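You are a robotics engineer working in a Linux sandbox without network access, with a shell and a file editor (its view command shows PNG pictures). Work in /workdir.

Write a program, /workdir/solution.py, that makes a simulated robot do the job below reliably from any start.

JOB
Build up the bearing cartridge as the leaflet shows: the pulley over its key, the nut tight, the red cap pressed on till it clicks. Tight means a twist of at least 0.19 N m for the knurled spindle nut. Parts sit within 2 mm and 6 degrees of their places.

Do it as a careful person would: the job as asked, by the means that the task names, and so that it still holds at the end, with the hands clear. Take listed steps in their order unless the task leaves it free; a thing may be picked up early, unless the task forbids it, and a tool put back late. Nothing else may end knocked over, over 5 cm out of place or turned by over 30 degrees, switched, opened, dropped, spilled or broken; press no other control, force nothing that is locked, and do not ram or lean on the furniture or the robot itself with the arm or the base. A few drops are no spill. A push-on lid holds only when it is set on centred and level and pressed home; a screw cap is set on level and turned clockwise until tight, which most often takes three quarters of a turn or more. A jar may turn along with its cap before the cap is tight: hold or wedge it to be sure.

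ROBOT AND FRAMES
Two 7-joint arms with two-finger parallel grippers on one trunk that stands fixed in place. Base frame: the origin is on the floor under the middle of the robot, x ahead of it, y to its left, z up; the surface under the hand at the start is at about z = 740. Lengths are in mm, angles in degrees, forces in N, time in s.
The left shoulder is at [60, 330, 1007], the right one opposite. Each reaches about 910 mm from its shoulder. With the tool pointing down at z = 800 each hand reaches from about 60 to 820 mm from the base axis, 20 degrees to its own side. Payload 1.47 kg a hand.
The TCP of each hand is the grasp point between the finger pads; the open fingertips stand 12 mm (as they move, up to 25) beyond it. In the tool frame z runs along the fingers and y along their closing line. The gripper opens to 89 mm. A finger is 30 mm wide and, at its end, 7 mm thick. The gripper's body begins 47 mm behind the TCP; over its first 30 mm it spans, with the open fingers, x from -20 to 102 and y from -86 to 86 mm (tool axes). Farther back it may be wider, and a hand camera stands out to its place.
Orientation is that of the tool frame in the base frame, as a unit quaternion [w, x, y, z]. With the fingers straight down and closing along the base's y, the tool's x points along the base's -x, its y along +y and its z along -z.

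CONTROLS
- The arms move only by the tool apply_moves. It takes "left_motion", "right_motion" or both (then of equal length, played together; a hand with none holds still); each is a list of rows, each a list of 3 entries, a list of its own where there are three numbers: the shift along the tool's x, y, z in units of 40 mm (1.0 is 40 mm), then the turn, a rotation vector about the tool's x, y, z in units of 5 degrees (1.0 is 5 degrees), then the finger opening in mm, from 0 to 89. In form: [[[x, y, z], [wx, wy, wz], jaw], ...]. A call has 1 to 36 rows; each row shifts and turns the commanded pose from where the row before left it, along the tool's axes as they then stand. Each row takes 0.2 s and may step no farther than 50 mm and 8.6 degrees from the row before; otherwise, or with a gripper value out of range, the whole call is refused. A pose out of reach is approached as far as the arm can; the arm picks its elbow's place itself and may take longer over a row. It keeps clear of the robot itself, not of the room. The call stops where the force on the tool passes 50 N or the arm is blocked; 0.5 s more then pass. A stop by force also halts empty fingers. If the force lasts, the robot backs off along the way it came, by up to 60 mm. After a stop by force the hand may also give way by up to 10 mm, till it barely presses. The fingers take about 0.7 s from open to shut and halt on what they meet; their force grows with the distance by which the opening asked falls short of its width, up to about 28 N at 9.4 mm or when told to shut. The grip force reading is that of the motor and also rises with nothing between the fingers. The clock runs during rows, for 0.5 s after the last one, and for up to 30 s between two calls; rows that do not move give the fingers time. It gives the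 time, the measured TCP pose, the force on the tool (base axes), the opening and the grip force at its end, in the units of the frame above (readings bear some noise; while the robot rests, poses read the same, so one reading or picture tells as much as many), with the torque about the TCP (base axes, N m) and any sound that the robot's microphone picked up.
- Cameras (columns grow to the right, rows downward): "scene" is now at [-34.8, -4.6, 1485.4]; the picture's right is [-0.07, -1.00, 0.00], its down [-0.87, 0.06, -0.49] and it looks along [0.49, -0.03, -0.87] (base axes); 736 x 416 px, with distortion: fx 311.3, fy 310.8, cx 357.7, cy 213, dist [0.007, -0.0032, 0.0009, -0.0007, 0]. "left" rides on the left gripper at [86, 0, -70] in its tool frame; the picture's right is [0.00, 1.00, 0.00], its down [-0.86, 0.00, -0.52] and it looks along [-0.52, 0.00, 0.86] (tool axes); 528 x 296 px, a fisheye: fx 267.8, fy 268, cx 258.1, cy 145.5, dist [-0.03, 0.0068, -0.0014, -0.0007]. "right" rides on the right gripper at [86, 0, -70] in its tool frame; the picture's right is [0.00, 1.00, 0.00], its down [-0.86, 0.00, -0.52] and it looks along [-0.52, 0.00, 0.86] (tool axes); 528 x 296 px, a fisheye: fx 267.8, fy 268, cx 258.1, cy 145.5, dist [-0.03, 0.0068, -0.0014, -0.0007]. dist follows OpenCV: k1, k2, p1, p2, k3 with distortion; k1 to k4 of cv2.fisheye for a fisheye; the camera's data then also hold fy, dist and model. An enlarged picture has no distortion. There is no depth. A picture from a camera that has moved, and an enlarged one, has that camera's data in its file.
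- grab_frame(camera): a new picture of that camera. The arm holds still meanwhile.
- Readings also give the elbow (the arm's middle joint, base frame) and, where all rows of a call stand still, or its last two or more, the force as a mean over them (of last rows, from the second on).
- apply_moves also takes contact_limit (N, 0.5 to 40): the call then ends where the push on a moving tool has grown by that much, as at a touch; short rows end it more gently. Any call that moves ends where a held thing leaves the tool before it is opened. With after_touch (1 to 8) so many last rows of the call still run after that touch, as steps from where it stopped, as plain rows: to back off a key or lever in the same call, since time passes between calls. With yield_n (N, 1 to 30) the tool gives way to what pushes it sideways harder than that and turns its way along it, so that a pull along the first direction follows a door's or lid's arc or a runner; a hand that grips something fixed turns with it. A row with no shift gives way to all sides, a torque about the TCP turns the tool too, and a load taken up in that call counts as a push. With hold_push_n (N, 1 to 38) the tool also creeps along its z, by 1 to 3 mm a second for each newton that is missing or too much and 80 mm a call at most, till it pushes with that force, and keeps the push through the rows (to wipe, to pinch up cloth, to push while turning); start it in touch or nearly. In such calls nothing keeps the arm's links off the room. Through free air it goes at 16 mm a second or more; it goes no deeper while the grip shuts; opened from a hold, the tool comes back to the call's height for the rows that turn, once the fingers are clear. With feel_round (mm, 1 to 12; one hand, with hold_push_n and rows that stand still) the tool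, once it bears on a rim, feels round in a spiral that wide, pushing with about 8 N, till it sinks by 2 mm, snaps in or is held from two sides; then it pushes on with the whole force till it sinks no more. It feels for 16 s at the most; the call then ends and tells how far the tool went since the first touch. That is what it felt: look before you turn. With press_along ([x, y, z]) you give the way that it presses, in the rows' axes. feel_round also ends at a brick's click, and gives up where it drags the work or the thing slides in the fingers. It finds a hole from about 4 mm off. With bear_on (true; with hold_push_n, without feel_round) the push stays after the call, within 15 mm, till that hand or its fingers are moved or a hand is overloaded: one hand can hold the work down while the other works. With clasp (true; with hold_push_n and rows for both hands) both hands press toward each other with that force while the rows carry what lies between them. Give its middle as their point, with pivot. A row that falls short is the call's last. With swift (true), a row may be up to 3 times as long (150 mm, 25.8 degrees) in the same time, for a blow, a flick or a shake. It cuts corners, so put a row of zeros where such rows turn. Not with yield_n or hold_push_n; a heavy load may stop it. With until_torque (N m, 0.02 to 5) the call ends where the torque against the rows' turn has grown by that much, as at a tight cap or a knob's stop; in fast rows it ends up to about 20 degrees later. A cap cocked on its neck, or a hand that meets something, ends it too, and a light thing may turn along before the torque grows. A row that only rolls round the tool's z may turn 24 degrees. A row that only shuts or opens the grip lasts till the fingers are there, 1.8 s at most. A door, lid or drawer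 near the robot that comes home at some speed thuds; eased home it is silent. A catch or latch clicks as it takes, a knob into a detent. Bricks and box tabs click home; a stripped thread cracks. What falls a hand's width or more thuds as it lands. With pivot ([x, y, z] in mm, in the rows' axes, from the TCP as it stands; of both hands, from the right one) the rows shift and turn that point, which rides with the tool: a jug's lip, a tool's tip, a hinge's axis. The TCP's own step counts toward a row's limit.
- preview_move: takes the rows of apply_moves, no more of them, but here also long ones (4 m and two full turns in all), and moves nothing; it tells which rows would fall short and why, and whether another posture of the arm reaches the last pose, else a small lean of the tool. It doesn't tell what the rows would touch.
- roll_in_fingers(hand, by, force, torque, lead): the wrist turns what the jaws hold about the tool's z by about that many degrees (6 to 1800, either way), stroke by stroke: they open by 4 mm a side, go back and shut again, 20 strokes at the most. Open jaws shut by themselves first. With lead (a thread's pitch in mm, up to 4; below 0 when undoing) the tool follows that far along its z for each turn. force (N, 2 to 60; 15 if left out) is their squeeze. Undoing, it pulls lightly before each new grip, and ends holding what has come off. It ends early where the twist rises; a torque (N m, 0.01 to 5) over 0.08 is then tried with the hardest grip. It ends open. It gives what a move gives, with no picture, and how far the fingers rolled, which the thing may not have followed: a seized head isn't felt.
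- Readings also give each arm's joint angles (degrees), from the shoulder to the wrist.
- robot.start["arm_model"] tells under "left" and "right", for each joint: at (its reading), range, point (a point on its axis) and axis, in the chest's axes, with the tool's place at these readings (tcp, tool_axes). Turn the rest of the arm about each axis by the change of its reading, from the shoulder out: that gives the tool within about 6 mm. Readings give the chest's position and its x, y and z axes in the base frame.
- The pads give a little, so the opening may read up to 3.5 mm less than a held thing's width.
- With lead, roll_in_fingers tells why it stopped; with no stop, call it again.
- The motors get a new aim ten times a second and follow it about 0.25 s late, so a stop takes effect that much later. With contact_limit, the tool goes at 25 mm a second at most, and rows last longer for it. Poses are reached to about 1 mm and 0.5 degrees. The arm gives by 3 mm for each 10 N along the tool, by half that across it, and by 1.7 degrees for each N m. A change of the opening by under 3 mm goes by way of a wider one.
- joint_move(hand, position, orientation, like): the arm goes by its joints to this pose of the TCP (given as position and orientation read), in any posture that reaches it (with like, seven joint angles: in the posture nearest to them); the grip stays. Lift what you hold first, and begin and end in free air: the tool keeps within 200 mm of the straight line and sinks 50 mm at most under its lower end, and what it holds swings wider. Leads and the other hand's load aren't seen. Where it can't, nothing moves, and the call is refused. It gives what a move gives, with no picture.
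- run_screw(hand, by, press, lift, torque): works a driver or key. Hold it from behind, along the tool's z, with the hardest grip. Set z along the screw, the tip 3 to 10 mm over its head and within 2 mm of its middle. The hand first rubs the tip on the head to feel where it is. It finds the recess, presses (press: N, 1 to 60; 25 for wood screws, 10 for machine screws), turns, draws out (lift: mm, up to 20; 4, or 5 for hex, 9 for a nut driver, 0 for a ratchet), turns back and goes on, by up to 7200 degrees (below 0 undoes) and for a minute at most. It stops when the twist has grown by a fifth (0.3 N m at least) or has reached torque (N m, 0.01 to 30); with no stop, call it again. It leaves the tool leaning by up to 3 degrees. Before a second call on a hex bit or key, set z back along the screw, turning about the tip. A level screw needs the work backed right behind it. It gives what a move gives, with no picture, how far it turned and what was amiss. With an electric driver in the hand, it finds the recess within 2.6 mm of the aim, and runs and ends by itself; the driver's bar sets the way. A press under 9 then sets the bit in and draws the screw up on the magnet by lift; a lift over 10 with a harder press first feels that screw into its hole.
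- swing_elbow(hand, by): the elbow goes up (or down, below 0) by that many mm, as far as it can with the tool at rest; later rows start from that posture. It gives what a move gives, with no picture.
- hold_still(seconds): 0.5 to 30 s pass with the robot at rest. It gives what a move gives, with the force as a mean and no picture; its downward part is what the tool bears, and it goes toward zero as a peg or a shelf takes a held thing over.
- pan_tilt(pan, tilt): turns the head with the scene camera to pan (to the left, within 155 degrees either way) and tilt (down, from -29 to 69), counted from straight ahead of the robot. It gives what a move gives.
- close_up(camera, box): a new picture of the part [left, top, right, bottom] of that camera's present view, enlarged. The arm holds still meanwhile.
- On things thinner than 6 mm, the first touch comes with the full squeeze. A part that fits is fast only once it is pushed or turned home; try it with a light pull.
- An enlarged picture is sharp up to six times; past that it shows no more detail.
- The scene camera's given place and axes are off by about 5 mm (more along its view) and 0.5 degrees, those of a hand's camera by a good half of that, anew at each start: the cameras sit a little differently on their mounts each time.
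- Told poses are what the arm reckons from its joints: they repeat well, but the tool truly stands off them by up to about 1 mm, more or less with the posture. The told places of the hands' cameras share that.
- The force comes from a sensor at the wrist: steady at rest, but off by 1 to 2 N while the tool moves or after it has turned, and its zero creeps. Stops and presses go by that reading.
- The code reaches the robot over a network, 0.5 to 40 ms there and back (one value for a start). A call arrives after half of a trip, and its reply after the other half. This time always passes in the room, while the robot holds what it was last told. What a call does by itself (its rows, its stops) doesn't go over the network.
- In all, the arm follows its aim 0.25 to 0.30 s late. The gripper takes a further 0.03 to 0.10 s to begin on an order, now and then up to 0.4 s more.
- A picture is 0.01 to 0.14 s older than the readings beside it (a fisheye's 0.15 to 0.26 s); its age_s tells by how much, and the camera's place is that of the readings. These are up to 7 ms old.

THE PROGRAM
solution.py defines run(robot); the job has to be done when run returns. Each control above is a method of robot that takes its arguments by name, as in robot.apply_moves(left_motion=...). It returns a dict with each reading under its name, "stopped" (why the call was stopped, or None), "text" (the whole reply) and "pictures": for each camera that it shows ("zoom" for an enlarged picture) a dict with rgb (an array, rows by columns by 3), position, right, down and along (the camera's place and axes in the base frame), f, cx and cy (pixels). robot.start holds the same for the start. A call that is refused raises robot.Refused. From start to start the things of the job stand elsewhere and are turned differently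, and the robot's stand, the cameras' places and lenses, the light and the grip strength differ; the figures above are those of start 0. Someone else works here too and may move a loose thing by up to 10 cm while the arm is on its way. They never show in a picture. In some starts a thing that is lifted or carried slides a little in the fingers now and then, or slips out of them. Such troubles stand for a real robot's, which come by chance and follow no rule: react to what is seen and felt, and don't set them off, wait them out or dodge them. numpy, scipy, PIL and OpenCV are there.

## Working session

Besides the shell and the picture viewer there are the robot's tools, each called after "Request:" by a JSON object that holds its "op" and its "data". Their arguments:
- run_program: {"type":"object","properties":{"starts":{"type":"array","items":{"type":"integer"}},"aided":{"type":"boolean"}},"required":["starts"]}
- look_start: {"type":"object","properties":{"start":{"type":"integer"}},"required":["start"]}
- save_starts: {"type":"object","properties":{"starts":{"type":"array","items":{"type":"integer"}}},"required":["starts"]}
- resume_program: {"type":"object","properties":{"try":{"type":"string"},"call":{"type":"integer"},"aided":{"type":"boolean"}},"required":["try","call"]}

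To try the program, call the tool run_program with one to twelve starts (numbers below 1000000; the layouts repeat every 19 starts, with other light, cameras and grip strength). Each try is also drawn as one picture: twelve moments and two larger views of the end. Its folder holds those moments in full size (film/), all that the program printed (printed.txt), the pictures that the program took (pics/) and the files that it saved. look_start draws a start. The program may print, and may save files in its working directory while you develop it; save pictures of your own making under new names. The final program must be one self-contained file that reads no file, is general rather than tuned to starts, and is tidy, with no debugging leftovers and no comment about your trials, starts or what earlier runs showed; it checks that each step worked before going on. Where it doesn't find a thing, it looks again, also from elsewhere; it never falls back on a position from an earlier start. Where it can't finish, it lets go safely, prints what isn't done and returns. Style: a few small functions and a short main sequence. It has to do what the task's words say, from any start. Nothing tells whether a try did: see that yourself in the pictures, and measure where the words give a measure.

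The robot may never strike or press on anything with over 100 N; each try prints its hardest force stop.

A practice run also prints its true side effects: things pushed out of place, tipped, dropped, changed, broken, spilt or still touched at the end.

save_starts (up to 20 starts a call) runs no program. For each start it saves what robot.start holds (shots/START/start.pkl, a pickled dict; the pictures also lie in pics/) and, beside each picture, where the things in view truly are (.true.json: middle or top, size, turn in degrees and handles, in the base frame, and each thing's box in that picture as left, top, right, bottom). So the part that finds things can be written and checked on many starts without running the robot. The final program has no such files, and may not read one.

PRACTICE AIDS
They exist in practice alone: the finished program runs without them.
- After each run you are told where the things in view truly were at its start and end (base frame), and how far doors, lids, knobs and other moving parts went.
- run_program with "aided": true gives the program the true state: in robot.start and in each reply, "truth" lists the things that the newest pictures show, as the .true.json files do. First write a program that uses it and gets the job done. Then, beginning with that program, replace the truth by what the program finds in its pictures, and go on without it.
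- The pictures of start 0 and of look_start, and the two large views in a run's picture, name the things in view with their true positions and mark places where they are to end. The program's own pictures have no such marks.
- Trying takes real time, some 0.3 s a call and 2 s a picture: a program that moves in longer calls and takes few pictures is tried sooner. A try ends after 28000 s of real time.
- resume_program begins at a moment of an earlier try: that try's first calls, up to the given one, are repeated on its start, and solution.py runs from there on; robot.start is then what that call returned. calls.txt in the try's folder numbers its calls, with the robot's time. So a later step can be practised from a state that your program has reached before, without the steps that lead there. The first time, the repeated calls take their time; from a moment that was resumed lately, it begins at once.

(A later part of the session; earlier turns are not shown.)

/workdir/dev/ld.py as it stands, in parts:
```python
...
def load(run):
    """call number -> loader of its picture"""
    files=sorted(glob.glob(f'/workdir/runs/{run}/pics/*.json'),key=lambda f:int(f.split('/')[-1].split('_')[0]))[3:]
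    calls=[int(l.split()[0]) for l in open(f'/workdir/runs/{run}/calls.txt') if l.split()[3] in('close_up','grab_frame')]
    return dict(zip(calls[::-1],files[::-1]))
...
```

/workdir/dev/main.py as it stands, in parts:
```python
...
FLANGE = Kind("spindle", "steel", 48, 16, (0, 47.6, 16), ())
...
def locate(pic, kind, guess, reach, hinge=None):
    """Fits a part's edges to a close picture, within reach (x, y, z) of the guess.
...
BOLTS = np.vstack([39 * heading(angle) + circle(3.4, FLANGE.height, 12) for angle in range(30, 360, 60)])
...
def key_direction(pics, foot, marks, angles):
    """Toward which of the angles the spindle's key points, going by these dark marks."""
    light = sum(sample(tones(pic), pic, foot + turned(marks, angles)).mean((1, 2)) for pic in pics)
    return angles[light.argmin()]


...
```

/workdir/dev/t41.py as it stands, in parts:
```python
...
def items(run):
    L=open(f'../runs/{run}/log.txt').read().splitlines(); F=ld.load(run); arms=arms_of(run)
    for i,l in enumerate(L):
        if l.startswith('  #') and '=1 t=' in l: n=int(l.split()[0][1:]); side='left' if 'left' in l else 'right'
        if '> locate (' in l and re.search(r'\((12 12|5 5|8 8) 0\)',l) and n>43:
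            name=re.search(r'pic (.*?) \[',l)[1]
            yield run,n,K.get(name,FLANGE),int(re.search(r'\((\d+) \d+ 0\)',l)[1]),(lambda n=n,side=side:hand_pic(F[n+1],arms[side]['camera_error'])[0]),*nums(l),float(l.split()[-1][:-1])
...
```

Request:
{"op": "run_program", "data": {"starts": [109,110,111,112,113,114,115,116,117,118]}}

```text
start 109: the program ran to its end; ended at 1140 s after 731 calls; force stops 0; side effects: none; picture: runs/029_start109/film.png
truly, at the start (base frame, mm): bearing cover middle [432.0, 225.0, 745.0], turned 27.0 degrees; ball bearing middle [299.0, -28.0, 746.0], turned 99.0 degrees; ball bearing middle [463.0, 422.0, 746.0], turned 8.0 degrees; narrow spacer middle [242.0, 42.0, 755.0], turned 38.0 degrees; wide spacer middle [380.0, -110.0, 755.0], turned -165.0 degrees; ball bearing middle [624.0, -342.0, 746.0], turned 68.0 degrees; spindle housing middle [698.0, -218.0, 773.0], turned 146.0 degrees; brass distance ring middle [518.0, 138.0, 747.0], turned 122.0 degrees; bearing cover middle [320.0, -339.0, 745.0], turned 69.0 degrees; toothed pulley middle [469.0, 321.0, 749.0], turned -67.0 degrees; encoder disc middle [537.0, 25.0, 746.0], turned -107.0 degrees; thrust washer middle [270.0, -157.0, 744.0], turned 166.0 degrees; knurled spindle nut middle [308.0, -259.0, 749.0], turned -3.0 degrees; end cap middle [338.0, 45.0, 750.0], turned -142.0 degrees; upright spindle middle [441.0, 20.0, 828.0], turned -90.0 degrees; leaflet middle [702.0, 86.0, 873.0], turned -88.0 degrees
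truly, at the end (base frame, mm): bearing cover middle [440.0, 20.0, 761.0], turned -23.0 degrees; ball bearing middle [441.0, 20.0, 784.0], turned 121.0 degrees; ball bearing middle [441.0, 20.0, 826.0], turned 2.0 degrees; narrow spacer middle [441.0, 20.0, 805.0], turned 15.0 degrees; wide spacer middle [440.0, 20.0, 805.0], turned -128.0 degrees; ball bearing middle [441.0, 20.0, 772.0], turned 87.0 degrees; spindle housing middle [441.0, 20.0, 799.0], turned -163.0 degrees; brass distance ring middle [441.0, 20.0, 839.0], turned 98.0 degrees; bearing cover middle [441.0, 20.0, 838.0], turned 73.0 degrees; toothed pulley middle [441.0, 20.0, 855.0], turned -92.0 degrees; encoder disc middle [441.0, 20.0, 870.0], turned 157.0 degrees; thrust washer middle [440.0, 20.0, 880.0], turned -168.0 degrees; knurled spindle nut middle [441.0, 20.0, 893.0], turned 23.0 degrees; end cap middle [441.0, 20.0, 914.0], turned -118.0 degrees
With the ball bearing: the part slipped out of the fingers.
The cartridge is built.

start 110: the program ran to its end; ended at 1129 s after 699 calls; force stops 0; side effects: none; picture: runs/029_start110/film.png
truly, at the start (base frame, mm): bearing cover middle [550.0, 192.0, 745.0], turned 94.0 degrees; ball bearing middle [460.0, 376.0, 746.0], turned 47.0 degrees; ball bearing middle [488.0, 47.0, 746.0], turned -94.0 degrees; narrow spacer middle [686.0, -414.0, 755.0], turned 146.0 degrees; wide spacer middle [828.0, 216.0, 755.0], turned 164.0 degrees; ball bearing middle [425.0, -341.0, 746.0], turned -159.0 degrees; spindle housing middle [662.0, -214.0, 773.0], turned -65.0 degrees; brass distance ring middle [436.0, -26.0, 747.0], turned 98.0 degrees; bearing cover middle [700.0, -27.0, 745.0], turned 5.0 degrees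; toothed pulley middle [727.0, 300.0, 749.0], turned -143.0 degrees; encoder disc middle [551.0, -166.0, 746.0], turned 69.0 degrees; thrust washer middle [432.0, 135.0, 744.0], turned -120.0 degrees; knurled spindle nut middle [408.0, -122.0, 749.0], turned 28.0 degrees; end cap middle [568.0, 89.0, 750.0], turned 57.0 degrees; upright spindle middle [591.0, -30.0, 828.0], turned -90.0 degrees; blue plug gauge middle [513.0, -517.0, 778.0], turned -84.0 degrees
truly, at the end (base frame, mm): bearing cover middle [590.0, -29.0, 761.0], turned 67.0 degrees; ball bearing middle [590.0, -30.0, 772.0], turned -45.0 degrees; ball bearing middle [590.0, -30.0, 784.0], turned -85.0 degrees; narrow spacer middle [590.0, -30.0, 805.0], turned 173.0 degrees; wide spacer middle [590.0, -29.0, 805.0], turned 141.0 degrees; ball bearing middle [591.0, -30.0, 826.0], turned -141.0 degrees; spindle housing middle [591.0, -30.0, 799.0], turned -57.0 degrees; brass distance ring middle [590.0, -30.0, 839.0], turned 103.0 degrees; bearing cover middle [591.0, -29.0, 838.0], turned -33.0 degrees; toothed pulley middle [590.0, -30.0, 855.0], turned -100.0 degrees; encoder disc middle [591.0, -30.0, 870.0], turned 70.0 degrees; thrust washer middle [590.0, -30.0, 880.0], turned -152.0 degrees; knurled spindle nut middle [590.0, -30.0, 893.0], turned 22.0 degrees; end cap middle [590.0, -30.0, 914.0], turned 48.0 degrees
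With the toothed pulley: the toothed pulley is not where it was seen.
The cartridge is built.

start 111: the program ran to its end; ended at 955 s after 610 calls; force stops 0; side effects: none; picture: runs/029_start111/film.png
truly, at the start (base frame, mm): bearing cover middle [558.0, 63.0, 745.0], turned 88.0 degrees; ball bearing middle [301.0, -43.0, 746.0], turned 11.0 degrees; ball bearing middle [445.0, 269.0, 746.0], turned -39.0 degrees; narrow spacer middle [334.0, -210.0, 755.0], turned 158.0 degrees; wide spacer middle [587.0, 172.0, 755.0], turned 10.0 degrees; ball bearing middle [382.0, -64.0, 746.0], turned 1.0 degrees; spindle housing middle [672.0, -348.0, 773.0], turned 13.0 degrees; brass distance ring middle [361.0, 289.0, 747.0], turned -85.0 degrees; bearing cover middle [388.0, 55.0, 745.0], turned -87.0 degrees; toothed pulley middle [554.0, 347.0, 749.0], turned 131.0 degrees; encoder disc middle [466.0, -310.0, 746.0], turned -146.0 degrees; thrust washer middle [475.0, -196.0, 744.0], turned 171.0 degrees; knurled spindle nut middle [322.0, -273.0, 749.0], turned -178.0 degrees; end cap middle [292.0, 221.0, 750.0], turned 97.0 degrees; upright spindle middle [491.0, -30.0, 828.0], turned -90.0 degrees; blue plug gauge middle [413.0, -517.0, 778.0], turned -84.0 degrees
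truly, at the end (base frame, mm): bearing cover middle [491.0, -29.0, 838.0], turned 57.0 degrees; ball bearing middle [491.0, -29.0, 784.0], turned 38.0 degrees; ball bearing middle [491.0, -29.0, 826.0], turned -87.0 degrees; narrow spacer middle [491.0, -29.0, 805.0], turned 161.0 degrees; wide spacer middle [490.0, -30.0, 805.0], turned -9.0 degrees; ball bearing middle [491.0, -29.0, 772.0], turned -11.0 degrees; spindle housing middle [491.0, -29.0, 799.0], turned 59.0 degrees; brass distance ring middle [491.0, -29.0, 839.0], turned -122.0 degrees; bearing cover middle [491.0, -30.0, 761.0], turned -70.0 degrees; toothed pulley middle [491.0, -30.0, 855.0], turned -98.0 degrees; encoder disc middle [491.0, -29.0, 870.0], turned -122.0 degrees; thrust washer middle [491.0, -29.0, 880.0], turned -179.0 degrees; knurled spindle nut middle [491.0, -29.0, 893.0], turned -158.0 degrees; end cap middle [491.0, -29.0, 914.0], turned 67.0 degrees
The cartridge is built.

start 112: the program ran to its end; ended at 1099 s after 699 calls; force stops 0; side effects: none; picture: runs/029_start112/film.png
truly, at the start (base frame, mm): bearing cover middle [293.0, 63.0, 745.0], turned -96.0 degrees; ball bearing middle [416.0, 261.0, 746.0], turned 87.0 degrees; ball bearing middle [531.0, 204.0, 746.0], turned 32.0 degrees; narrow spacer middle [387.0, 164.0, 755.0], turned 180.0 degrees; wide spacer middle [567.0, 323.0, 755.0], turned 105.0 degrees; ball bearing middle [331.0, -187.0, 746.0], turned 32.0 degrees; spindle housing middle [452.0, -128.0, 773.0], turned 114.0 degrees; brass distance ring middle [383.0, 356.0, 747.0], turned 154.0 degrees; bearing cover middle [419.0, -266.0, 745.0], turned 76.0 degrees; toothed pulley middle [268.0, 221.0, 749.0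], turned -105.0 degrees; encoder disc middle [548.0, -257.0, 746.0], turned -81.0 degrees; thrust washer middle [366.0, -24.0, 744.0], turned -64.0 degrees; knurled spindle nut middle [289.0, -262.0, 749.0], turned 116.0 degrees; end cap middle [381.0, 434.0, 750.0], turned 166.0 degrees; upright spindle middle [441.0, 70.0, 828.0], turned -90.0 degrees; leaflet middle [707.0, -21.0, 873.0], turned -87.0 degrees
truly, at the end (base frame, mm): bearing cover middle [441.0, 69.0, 761.0], turned -94.0 degrees; ball bearing middle [441.0, 70.0, 784.0], turned 43.0 degrees; ball bearing middle [441.0, 70.0, 772.0], turned 14.0 degrees; narrow spacer middle [441.0, 70.0, 805.0], turned 173.0 degrees; wide spacer middle [441.0, 70.0, 805.0], turned 49.0 degrees; ball bearing middle [441.0, 70.0, 826.0], turned 21.0 degrees; spindle housing middle [441.0, 70.0, 799.0], turned 100.0 degrees; brass distance ring middle [441.0, 70.0, 839.0], turned 116.0 degrees; bearing cover middle [441.0, 70.0, 838.0], turned 122.0 degrees; toothed pulley middle [441.0, 70.0, 855.0], turned -98.0 degrees; encoder disc middle [441.0, 70.0, 870.0], turned -22.0 degrees; thrust washer middle [441.0, 69.0, 880.0], turned -48.0 degrees; knurled spindle nut middle [441.0, 70.0, 893.0], turned 146.0 degrees; end cap middle [441.0, 70.0, 914.0], turned 112.0 degrees
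The cartridge is built.

start 113: the program ran to its end; ended at 1087 s after 716 calls; force stops 0; side effects: none; picture: runs/029_start113/film.png
truly, at the start (base frame, mm): bearing cover middle [742.0, 323.0, 745.0], turned 129.0 degrees; ball bearing middle [460.0, 170.0, 746.0], turned -75.0 degrees; ball bearing middle [644.0, 138.0, 746.0], turned 9.0 degrees; narrow spacer middle [387.0, -364.0, 755.0], turned -41.0 degrees; wide spacer middle [637.0, 275.0, 755.0], turned 138.0 degrees; ball bearing middle [844.0, -326.0, 746.0], turned -111.0 degrees; spindle housing middle [419.0, -224.0, 773.0], turned -129.0 degrees; brass distance ring middle [683.0, 26.0, 747.0], turned -76.0 degrees; bearing cover middle [450.0, -33.0, 745.0], turned -68.0 degrees; toothed pulley middle [572.0, 360.0, 749.0], turned 169.0 degrees; encoder disc middle [697.0, -301.0, 746.0], turned -153.0 degrees; thrust washer middle [496.0, -315.0, 744.0], turned 161.0 degrees; knurled spindle nut middle [594.0, -157.0, 749.0], turned 13.0 degrees; end cap middle [396.0, 95.0, 750.0], turned 168.0 degrees; upright spindle middle [591.0, -30.0, 828.0], turned -90.0 degrees; blue plug gauge middle [513.0, -517.0, 778.0], turned -84.0 degrees
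truly, at the end (base frame, mm): bearing cover middle [592.0, -30.0, 838.0], turned 87.0 degrees; ball bearing middle [591.0, -30.0, 772.0], turned -58.0 degrees; ball bearing middle [591.0, -30.0, 784.0], turned -12.0 degrees; narrow spacer middle [591.0, -30.0, 805.0], turned 22.0 degrees; wide spacer middle [592.0, -30.0, 805.0], turned 98.0 degrees; ball bearing middle [591.0, -30.0, 826.0], turned -88.0 degrees; spindle housing middle [591.0, -30.0, 799.0], turned -112.0 degrees; brass distance ring middle [592.0, -30.0, 839.0], turned -90.0 degrees; bearing cover middle [591.0, -30.0, 761.0], turned -56.0 degrees; toothed pulley middle [591.0, -30.0, 855.0], turned -96.0 degrees; encoder disc middle [591.0, -30.0, 870.0], turned -133.0 degrees; thrust washer middle [592.0, -30.0, 880.0], turned -178.0 degrees; knurled spindle nut middle [591.0, -30.0, 893.0], turned 22.0 degrees; end cap middle [591.0, -30.0, 914.0], turned 148.0 degrees
With the narrow spacer: the part slipped out of the fingers.
With the toothed pulley: the part slipped out of the fingers.
With the encoder disc: the part slipped out of the fingers.
The cartridge is built.

start 114: the program ran to its end; ended at 1150 s after 687 calls; force stops 0; side effects: none; picture: runs/029_start114/film.png
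truly, at the start (base frame, mm): bearing cover middle [468.0, 177.0, 745.0], turned -77.0 degrees; ball bearing middle [489.0, 266.0, 746.0], turned -169.0 degrees; ball bearing middle [478.0, 405.0, 746.0], turned -68.0 degrees; narrow spacer middle [472.0, -142.0, 755.0], turned -120.0 degrees; wide spacer middle [532.0, -100.0, 755.0], turned 90.0 degrees; ball bearing middle [381.0, 188.0, 746.0], turned -173.0 degrees; spindle housing middle [394.0, -303.0, 773.0], turned 91.0 degrees; brass distance ring middle [441.0, -78.0, 747.0], turned -86.0 degrees; bearing cover middle [300.0, -160.0, 745.0], turned -38.0 degrees; toothed pulley middle [295.0, 330.0, 749.0], turned -171.0 degrees; encoder disc middle [323.0, 6.0, 746.0], turned 121.0 degrees; thrust washer middle [233.0, 56.0, 744.0], turned 122.0 degrees; knurled spindle nut middle [554.0, -202.0, 749.0], turned 162.0 degrees; end cap middle [532.0, 166.0, 750.0], turned 168.0 degrees; upright spindle middle [441.0, 20.0, 828.0], turned -90.0 degrees; leaflet middle [704.0, 70.0, 873.0], turned -86.0 degrees
truly, at the end (base frame, mm): bearing cover middle [441.0, 20.0, 761.0], turned -103.0 degrees; ball bearing middle [440.0, 20.0, 784.0], turned 146.0 degrees; ball bearing middle [441.0, 20.0, 772.0], turned -113.0 degrees; narrow spacer middle [441.0, 20.0, 805.0], turned -119.0 degrees; wide spacer middle [441.0, 20.0, 805.0], turned 116.0 degrees; ball bearing middle [441.0, 20.0, 826.0], turned -177.0 degrees; spindle housing middle [440.0, 20.0, 799.0], turned 131.0 degrees; brass distance ring middle [441.0, 20.0, 839.0], turned -92.0 degrees; bearing cover middle [441.0, 20.0, 838.0], turned -46.0 degrees; toothed pulley middle [441.0, 20.0, 855.0], turned -92.0 degrees; encoder disc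 middle [441.0, 20.0, 870.0], turned 130.0 degrees; thrust washer middle [441.0, 20.0, 880.0], turned 96.0 degrees; knurled spindle nut middle [441.0, 20.0, 893.0], turned -158.0 degrees; end cap middle [441.0, 20.0, 914.0], turned -91.0 degrees
The cartridge is built.

start 115: the program ran to its end; ended at 1214 s after 796 calls; force stops 0; side effects: none; picture: runs/029_start115/film.png
truly, at the start (base frame, mm): bearing cover middle [557.0, 259.0, 745.0], turned -1.0 degrees; ball bearing middle [417.0, 305.0, 746.0], turned 14.0 degrees; ball bearing middle [515.0, 122.0, 746.0], turned -112.0 degrees; narrow spacer middle [618.0, -73.0, 755.0], turned -105.0 degrees; wide spacer middle [611.0, 436.0, 755.0], turned -67.0 degrees; ball bearing middle [532.0, -294.0, 746.0], turned -15.0 degrees; spindle housing middle [620.0, -238.0, 773.0], turned -111.0 degrees; brass distance ring middle [631.0, 22.0, 747.0], turned 166.0 degrees; bearing cover middle [686.0, -354.0, 745.0], turned 37.0 degrees; toothed pulley middle [336.0, 207.0, 749.0], turned 3.0 degrees; encoder disc middle [582.0, -157.0, 746.0], turned 88.0 degrees; thrust washer middle [371.0, -214.0, 744.0], turned 26.0 degrees; knurled spindle nut middle [514.0, -93.0, 749.0], turned 109.0 degrees; end cap middle [399.0, 18.0, 750.0], turned 69.0 degrees; upright spindle middle [541.0, 20.0, 828.0], turned -90.0 degrees
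truly, at the end (base frame, mm): bearing cover middle [541.0, 20.0, 761.0], turned -45.0 degrees; ball bearing middle [541.0, 20.0, 826.0], turned -46.0 degrees; ball bearing middle [541.0, 20.0, 772.0], turned -110.0 degrees; narrow spacer middle [541.0, 20.0, 805.0], turned -133.0 degrees; wide spacer middle [541.0, 20.0, 805.0], turned -125.0 degrees; ball bearing middle [541.0, 20.0, 784.0], turned 27.0 degrees; spindle housing middle [541.0, 20.0, 799.0], turned -102.0 degrees; brass distance ring middle [541.0, 20.0, 839.0], turned -134.0 degrees; bearing cover middle [542.0, 20.0, 838.0], turned 68.0 degrees; toothed pulley middle [541.0, 20.0, 855.0], turned -98.0 degrees; encoder disc middle [541.0, 20.0, 870.0], turned 97.0 degrees; thrust washer middle [541.0, 20.0, 880.0], turned 35.0 degrees; knurled spindle nut middle [541.0, 20.0, 893.0], turned 116.0 degrees; end cap middle [541.0, 20.0, 914.0], turned 80.0 degrees
With the ball bearing: the part slipped out of the fingers.
With the ball bearing: the part slipped out of the fingers.
With the brass ring: the part slipped out of the fingers.
The cartridge is built.

start 116: the program ran to its end; ended at 1025 s after 667 calls; force stops 0; side effects: none; picture: runs/029_start116/film.png
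truly, at the start (base frame, mm): bearing cover middle [785.0, 334.0, 745.0], turned -172.0 degrees; ball bearing middle [544.0, 151.0, 746.0], turned 110.0 degrees; ball bearing middle [576.0, 455.0, 746.0], turned 18.0 degrees; narrow spacer middle [633.0, -283.0, 755.0], turned 156.0 degrees; wide spacer middle [701.0, 429.0, 755.0], turned 1.0 degrees; ball bearing middle [712.0, -27.0, 746.0], turned -52.0 degrees; spindle housing middle [530.0, -97.0, 773.0], turned -109.0 degrees; brass distance ring middle [644.0, 209.0, 747.0], turned -85.0 degrees; bearing cover middle [759.0, -275.0, 745.0], turned 42.0 degrees; toothed pulley middle [576.0, 307.0, 749.0], turned -70.0 degrees; encoder disc middle [496.0, 74.0, 746.0], turned 16.0 degrees; thrust washer middle [638.0, -117.0, 744.0], turned 48.0 degrees; knurled spindle nut middle [434.0, -177.0, 749.0], turned 91.0 degrees; end cap middle [660.0, 288.0, 750.0], turned 70.0 degrees; blue plug gauge middle [563.0, -367.0, 778.0], turned -84.0 degrees; small ring gauge middle [483.0, -367.0, 748.0], turned -84.0 degrees
truly, at the end (base frame, mm): bearing cover middle [641.0, 121.0, 838.0], turned 162.0 degrees; ball bearing middle [641.0, 121.0, 784.0], turned 105.0 degrees; ball bearing middle [641.0, 121.0, 772.0], turned -3.0 degrees; narrow spacer middle [641.0, 120.0, 805.0], turned -177.0 degrees; wide spacer middle [641.0, 120.0, 805.0], turned -34.0 degrees; ball bearing middle [641.0, 120.0, 826.0], turned -45.0 degrees; spindle housing middle [641.0, 120.0, 799.0], turned -92.0 degrees; brass distance ring middle [641.0, 121.0, 839.0], turned -70.0 degrees; bearing cover middle [641.0, 121.0, 761.0], turned 98.0 degrees; toothed pulley middle [641.0, 121.0, 855.0], turned -96.0 degrees; encoder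 disc middle [641.0, 121.0, 870.0], turned 20.0 degrees; thrust washer middle [641.0, 120.0, 880.0], turned 72.0 degrees; knurled spindle nut middle [641.0, 121.0, 893.0], turned 123.0 degrees; end cap middle [641.0, 121.0, 914.0], turned 42.0 degrees
With the thrust washer: the part slipped out of the fingers.
The cartridge is built.

start 117: the program ran to its end; ended at 1256 s after 775 calls; force stops 0; side effects: none; picture: runs/029_start117/film.png
truly, at the start (base frame, mm): bearing cover middle [665.0, 266.0, 745.0], turned -11.0 degrees; ball bearing middle [561.0, 300.0, 746.0], turned 102.0 degrees; ball bearing middle [594.0, 395.0, 746.0], turned -129.0 degrees; narrow spacer middle [658.0, -82.0, 755.0], turned 28.0 degrees; wide spacer middle [735.0, 158.0, 755.0], turned -178.0 degrees; ball bearing middle [494.0, -140.0, 746.0], turned -59.0 degrees; spindle housing middle [444.0, -277.0, 773.0], turned 98.0 degrees; brass distance ring middle [534.0, 105.0, 747.0], turned 162.0 degrees; bearing cover middle [637.0, -158.0, 745.0], turned 0.0 degrees; toothed pulley middle [460.0, 112.0, 749.0], turned 9.0 degrees; encoder disc middle [637.0, -285.0, 746.0], turned 176.0 degrees; thrust washer middle [659.0, 139.0, 744.0], turned 133.0 degrees; knurled spindle nut middle [497.0, -19.0, 749.0], turned 60.0 degrees; end cap middle [533.0, 45.0, 750.0], turned 152.0 degrees; upright spindle middle [641.0, 20.0, 828.0], turned -90.0 degrees; blue plug gauge middle [563.0, -467.0, 778.0], turned -84.0 degrees
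truly, at the end (base frame, mm): bearing cover middle [641.0, 20.0, 761.0], turned -48.0 degrees; ball bearing middle [641.0, 20.0, 772.0], turned 50.0 degrees; ball bearing middle [641.0, 20.0, 784.0], turned -179.0 degrees; narrow spacer middle [641.0, 20.0, 805.0], turned 3.0 degrees; wide spacer middle [641.0, 20.0, 805.0], turned 172.0 degrees; ball bearing middle [641.0, 20.0, 826.0], turned -43.0 degrees; spindle housing middle [641.0, 20.0, 799.0], turned 124.0 degrees; brass distance ring middle [641.0, 20.0, 839.0], turned -150.0 degrees; bearing cover middle [641.0, 20.0, 838.0], turned 11.0 degrees; toothed pulley middle [641.0, 20.0, 855.0], turned -93.0 degrees; encoder disc middle [641.0, 20.0, 870.0], turned -150.0 degrees; thrust washer middle [641.0, 20.0, 880.0], turned 125.0 degrees; knurled spindle nut middle [641.0, 20.0, 893.0], turned 72.0 degrees; end cap middle [641.0, 20.0, 914.0], turned -175.0 degrees
The cartridge is built.

start 118: the program ran to its end; ended at 1089 s after 699 calls; force stops 0; side effects: none; picture: runs/029_start118/film.png
truly, at the start (base frame, mm): bearing cover middle [484.0, 404.0, 745.0], turned 162.0 degrees; ball bearing middle [686.0, 225.0, 746.0], turned -69.0 degrees; ball bearing middle [410.0, 283.0, 746.0], turned -82.0 degrees; narrow spacer middle [451.0, -384.0, 755.0], turned 32.0 degrees; wide spacer middle [498.0, 252.0, 755.0], turned 108.0 degrees; ball bearing middle [397.0, -281.0, 746.0], turned -108.0 degrees; spindle housing middle [609.0, -360.0, 773.0], turned -81.0 degrees; brass distance ring middle [551.0, 62.0, 747.0], turned 91.0 degrees; bearing cover middle [475.0, -202.0, 745.0], turned -91.0 degrees; toothed pulley middle [395.0, 139.0, 749.0], turned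 2.0 degrees; encoder disc middle [318.0, -39.0, 746.0], turned 158.0 degrees; thrust washer middle [521.0, -327.0, 744.0], turned -126.0 degrees; knurled spindle nut middle [380.0, -208.0, 749.0], turned 47.0 degrees; end cap middle [451.0, 54.0, 750.0], turned 115.0 degrees; upright spindle middle [491.0, -30.0, 828.0], turned -90.0 degrees; blue plug gauge middle [413.0, -517.0, 778.0], turned -84.0 degrees
truly, at the end (base frame, mm): bearing cover middle [490.0, -30.0, 761.0], turned 92.0 degrees; ball bearing middle [490.0, -30.0, 772.0], turned -116.0 degrees; ball bearing middle [490.0, -30.0, 784.0], turned -92.0 degrees; narrow spacer middle [490.0, -30.0, 805.0], turned 91.0 degrees; wide spacer middle [490.0, -30.0, 805.0], turned 66.0 degrees; ball bearing middle [490.0, -30.0, 826.0], turned -71.0 degrees; spindle housing middle [491.0, -30.0, 799.0], turned -31.0 degrees; brass distance ring middle [490.0, -30.0, 839.0], turned 74.0 degrees; bearing cover middle [490.0, -30.0, 838.0], turned -85.0 degrees; toothed pulley middle [490.0, -30.0, 855.0], turned -97.0 degrees; encoder disc middle [490.0, -30.0, 870.0], turned 143.0 degrees; thrust washer middle [490.0, -30.0, 880.0], turned -97.0 degrees; knurled spindle nut middle [490.0, -30.0, 893.0], turned 59.0 degrees; end cap middle [490.0, -30.0, 914.0], turned 108.0 degrees
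With the narrow spacer: the part slipped out of the fingers.
With the encoder disc: the encoder disc is not well in the fingers.
With the end cap: the end cap is not where it was seen.
The cartridge is built.
```

```bash
cd /workdir; ls runs/029_start110 runs/029_start110/pics | tail -22; grep -n "roll_in" runs/029_start110/calls.txt | cut -c1-400; tail -14 runs/029_start110/calls.txt | cut -c1-260; cat dev/ld.py | head -40
```

```text
697_zoom.json
697_zoom.png
715_zoom.json
715_zoom.png
718_zoom.json
718_zoom.png
719_zoom.json
719_zoom.png
720_zoom.json
720_zoom.png
721_zoom.json
721_zoom.png
726_zoom.json
726_zoom.png
729_zoom.json
729_zoom.png
740_zoom.json
740_zoom.png
741_zoom.json
741_zoom.png
752_zoom.json
752_zoom.png
653:653 981.6 s roll_in_fingers
654:654 1043.9 s roll_in_fingers
655:655 1078.5 s roll_in_fingers
686 1109.5 s close_up
687 1110.7 s apply_moves
688 1112.3 s apply_moves
689 1114.0 s apply_moves
690 1116.7 s apply_moves
691 1120.1 s apply_moves
692 1121.9 s apply_moves
693 1122.7 s apply_moves
694 1123.7 s apply_moves
695 1124.6 s apply_moves
696 1125.8 s apply_moves
697 1125.8 s close_up
698 1127.8 s apply_moves
699 1129.4 s joint_move
import json, glob, numpy as np
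from PIL import Image
def load(run):
    """call number -> loader of its picture"""
    files=sorted(glob.glob(f'/workdir/runs/{run}/pics/*.json'),key=lambda f:int(f.split('/')[-1].split('_')[0]))[3:]
    calls=[int(l.split()[0]) for l in open(f'/workdir/runs/{run}/calls.txt') if l.split()[3] in('close_up','grab_frame')]
    return dict(zip(calls[::-1],files[::-1]))
def pic(f):
    d=json.load(open(f)); d={k:(np.array(v) if isinstance(v,list) else v) for k,v in d.items()}
    d['rgb']=np.array(Image.open(f[:-4]+'png').convert('RGB')); return d
```

View /workdir/runs/029_start110/film.png

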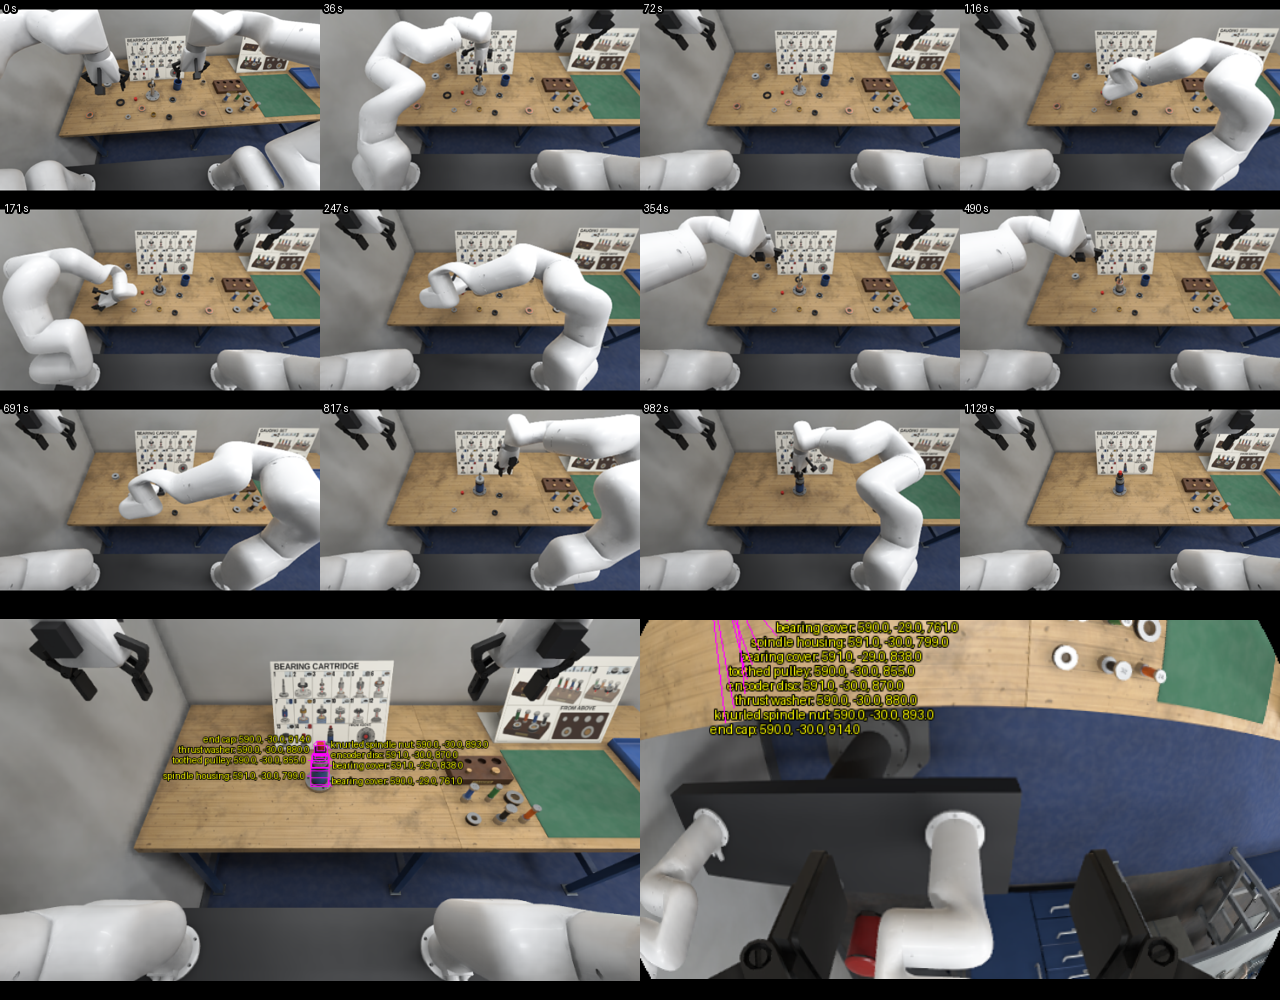

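```bash
cd /workdir/dev && cat > t42.py <<'EOF'
import ld, numpy as np, json
from main import *
ends={109:(441,20,-92),110:(590.5,-30,-100),111:(491,-29.5,-98),112:(441,70,-98),113:(591,-30,-96),114:(441,20,-92),115:(541,20,-98),116:(641,120.5,-96),117:(641,20,-93),118:(490,-30,-97)}
for s,(x,y,pt) in ends.items():
    L=ld.load(f'029_start{s}'); out=[]
    for c in sorted(L):
        d=json.load(open(L[c])); p=np.array(d['position'])
        if abs(np.hypot(p[0]-x,p[1]-y)-86)<6 and abs(p[2]-1035)<8:
            pic=ld.pic(L[c])
            foot,_,fit=locate(pic,FLANGE,np.array([x,y,740.]),(8,8,0))
            out.append(key_direction([pic],foot,BOLTS,180+np.arange(-30,30,0.25)))
    out=np.array(out)-180
    print(s,'spindle turn at the checks',np.round(out,1),'| pulley true',pt+90,'-> off the key',round(pt+90-out[-1],1))
EOF
python3 t42.py; cd ..; grep -h "roll_in" runs/027_*/log.txt | grep STOP | sed -E 's/.*STOP//' | cut -c1-260
```

```text
109 spindle turn at the checks [ 0.   0.   0.   0.  -0.2  0.5 -0.2  0.2  0.   0.   0.2  0.2  0.  -0.2
 -1. ] | pulley true -2 -> off the key -1.0
110 spindle turn at the checks [ 0.2  0.2  0.2  0.2  0.   0.2  0.2  0.2  0.2 -0.5  0.2  0.5  0.2 -9.8
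 -9.8] | pulley true -10 -> off the key -0.2
111 spindle turn at the checks [ 0.   1.   0.   0.   0.  -1.8  2.5  2.2 -0.2  0.  -0.8  1.2 -8.8 -7.8] | pulley true -8 -> off the key -0.2
112 spindle turn at the checks [ 0.   0.  -0.2 -0.2  0.   0.2 -0.8  0.2  0.5  0.2 -0.8 -0.5 -8.8 -9.2] | pulley true -8 -> off the key 1.2
113 spindle turn at the checks [ 0.   0.   0.2  0.   0.   0.2  0.   0.   0.   0.   0.2  0.   0.2  0.
  0.  -6.2 -6.2] | pulley true -6 -> off the key 0.2
114 spindle turn at the checks [ 0.5  0.2  0.5  0.2 -0.2  0.2 -0.5 -0.8  1.8  0.5  0.2  1.5 -1.8 -3. ] | pulley true -2 -> off the key 1.0
115 spindle turn at the checks [-1.   0.   0.   0.2 -0.5  0.5  0.  -0.8  0.2 -1.  -1.2  0.   0.2 -0.5
 -0.5 -7.8 -8. ] | pulley true -8 -> off the key 0.0
116 spindle turn at the checks [ 0.2  0.2  0.2  0.2  0.2  0.2  0.   0.   0.2  0.   0.2  0.   0.2 -6.5
 -6.2] | pulley true -6 -> off the key 0.2
117 spindle turn at the checks [-0.5 -0.5 -0.8  0.2 -0.8  0.5  0.  -0.5  0.5 -0.2 -0.5 -0.5 -4.8 -4.8] | pulley true -3 -> off the key 1.8
118 spindle turn at the checks [-1.2  0.2  0.2  0.2  0.   0.  -0.5  0.2 -1.2  0.2 -1.5  0.2  0.2 -6.2
 -5.5 -7.8] | pulley true -7 -> off the key 0.8
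 the twist at the wrist rose to the torque asked for | fingers rolled: 182.0 | strokes: 4 | stopped: the twist at the wrist rose to the torque asked for
 the twist at the wrist rose to the torque asked for | fingers rolled: 207.0 | strokes: 4 | stopped: the twist at the wrist rose to the torque asked for
 the twist at the wrist rose to the torque asked for | fingers rolled: 183.0 | strokes: 4 | stopped: the twist at the wrist rose to the torque asked for
 the twist at the wrist rose to the torque asked for | fingers rolled: 183.0 | strokes: 4 | stopped: the twist at the wrist rose to the torque asked for
 the twist at the wrist rose to the torque asked for | fingers rolled: 206.0 | strokes: 4 | stopped: the twist at the wrist rose to the torque asked for
 the twist at the wrist rose to the torque asked for | fingers rolled: 206.0 | strokes: 4 | stopped: the twist at the wrist rose to the torque asked for
 the twist at the wrist rose to the torque asked for | fingers rolled: 309.0 | strokes: 4 | stopped: the twist at the wrist rose to the torque asked for
 the twist at the wrist rose to the torque asked for | fingers rolled: 206.0 | strokes: 4 | stopped: the twist at the wrist rose to the torque asked for
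 the twist at the wrist rose to the torque asked for | fingers rolled: 182.0 | strokes: 4 | stopped: the twist at the wrist rose to the torque asked for
 the twist at the wrist rose to the torque asked for | fingers rolled: 220.0 | strokes: 4 | stopped: the twist at the wrist rose to the torque asked for
 the twist at the wrist rose to the torque asked for | fingers rolled: 134.0 | strokes: 3 | stopped: the twist at the wrist rose to the torque asked for
```

```bash
cd /workdir; grep -h "roll_in" runs/*/log.txt | grep STOP | sed -E 's/.*STOP//; s/\|.*//' | sort | uniq -c; for d in runs/027_*; do echo -n "$d snaps: "; awk '/^== mount/{m=$4" "$5} /snap/{printf "%s; ", m}' $d/log.txt; echo; done; cmp solution.py dev/main.py && cmp solution.py runs/029_start118/solution.py && echo same; python3 - <<'EOF'
from PIL import Image
import sys; sys.path.insert(0,'/workdir/dev')
import ld
W=Image.new('RGB',(1300,640))
for i,s in enumerate(range(109,119)):
    L=ld.load(f'029_start{s}'); im=Image.open(L[max(L)][:-4]+'png').convert('RGB'); im.thumbnail((260,320)); W.paste(im,(260*(i%5),320*(i//5)))
W.save('/tmp/ends.png')
EOF
```

```text
      1  it turns too hard, or the strokes slip, at about 0.19 N m 
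      5  the grip shut on nothing 
     40  the twist at the wrist rose to the torque asked for 
runs/027_start60 snaps: end cap; 
runs/027_start61 snaps: end cap; 
runs/027_start62 snaps: end cap; 
runs/027_start63 snaps: end cap; 
runs/027_start64 snaps: end cap; 
runs/027_start65 snaps: end cap; 
runs/027_start66 snaps: end cap; 
runs/027_start67 snaps: end cap; 
runs/027_start68 snaps: end cap; 
runs/027_start69 snaps: end cap; 
runs/027_start70 snaps: end cap; 
runs/027_start71 snaps: 
same
```

View /tmp/ends.png

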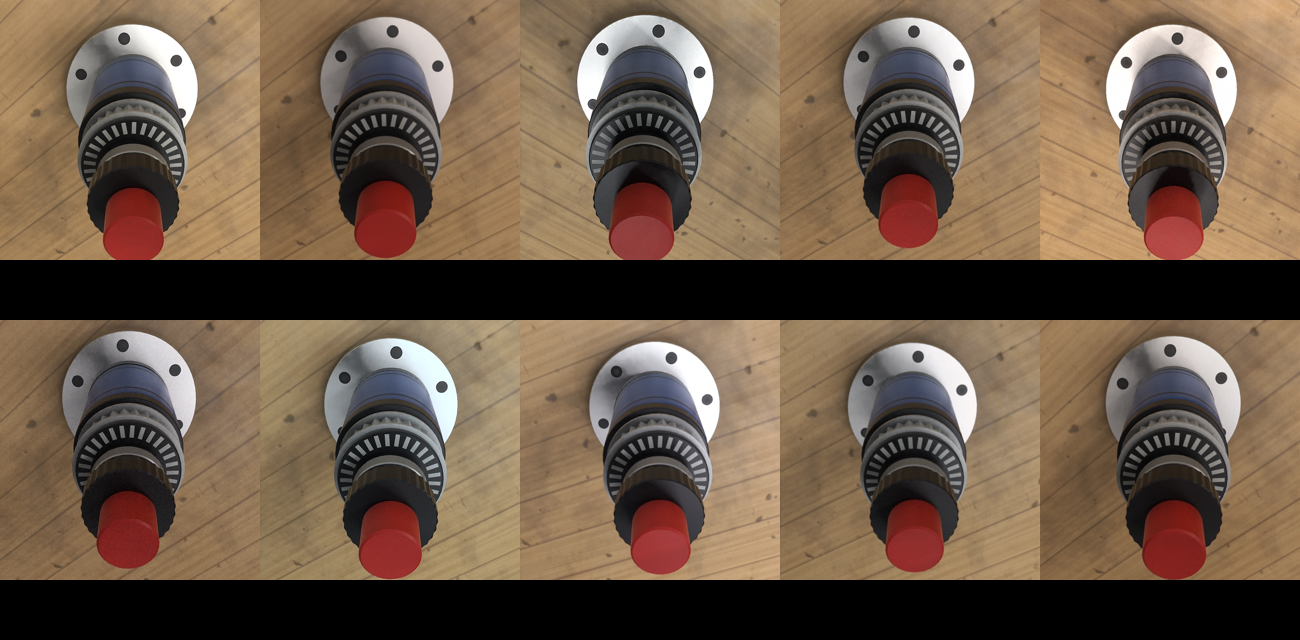

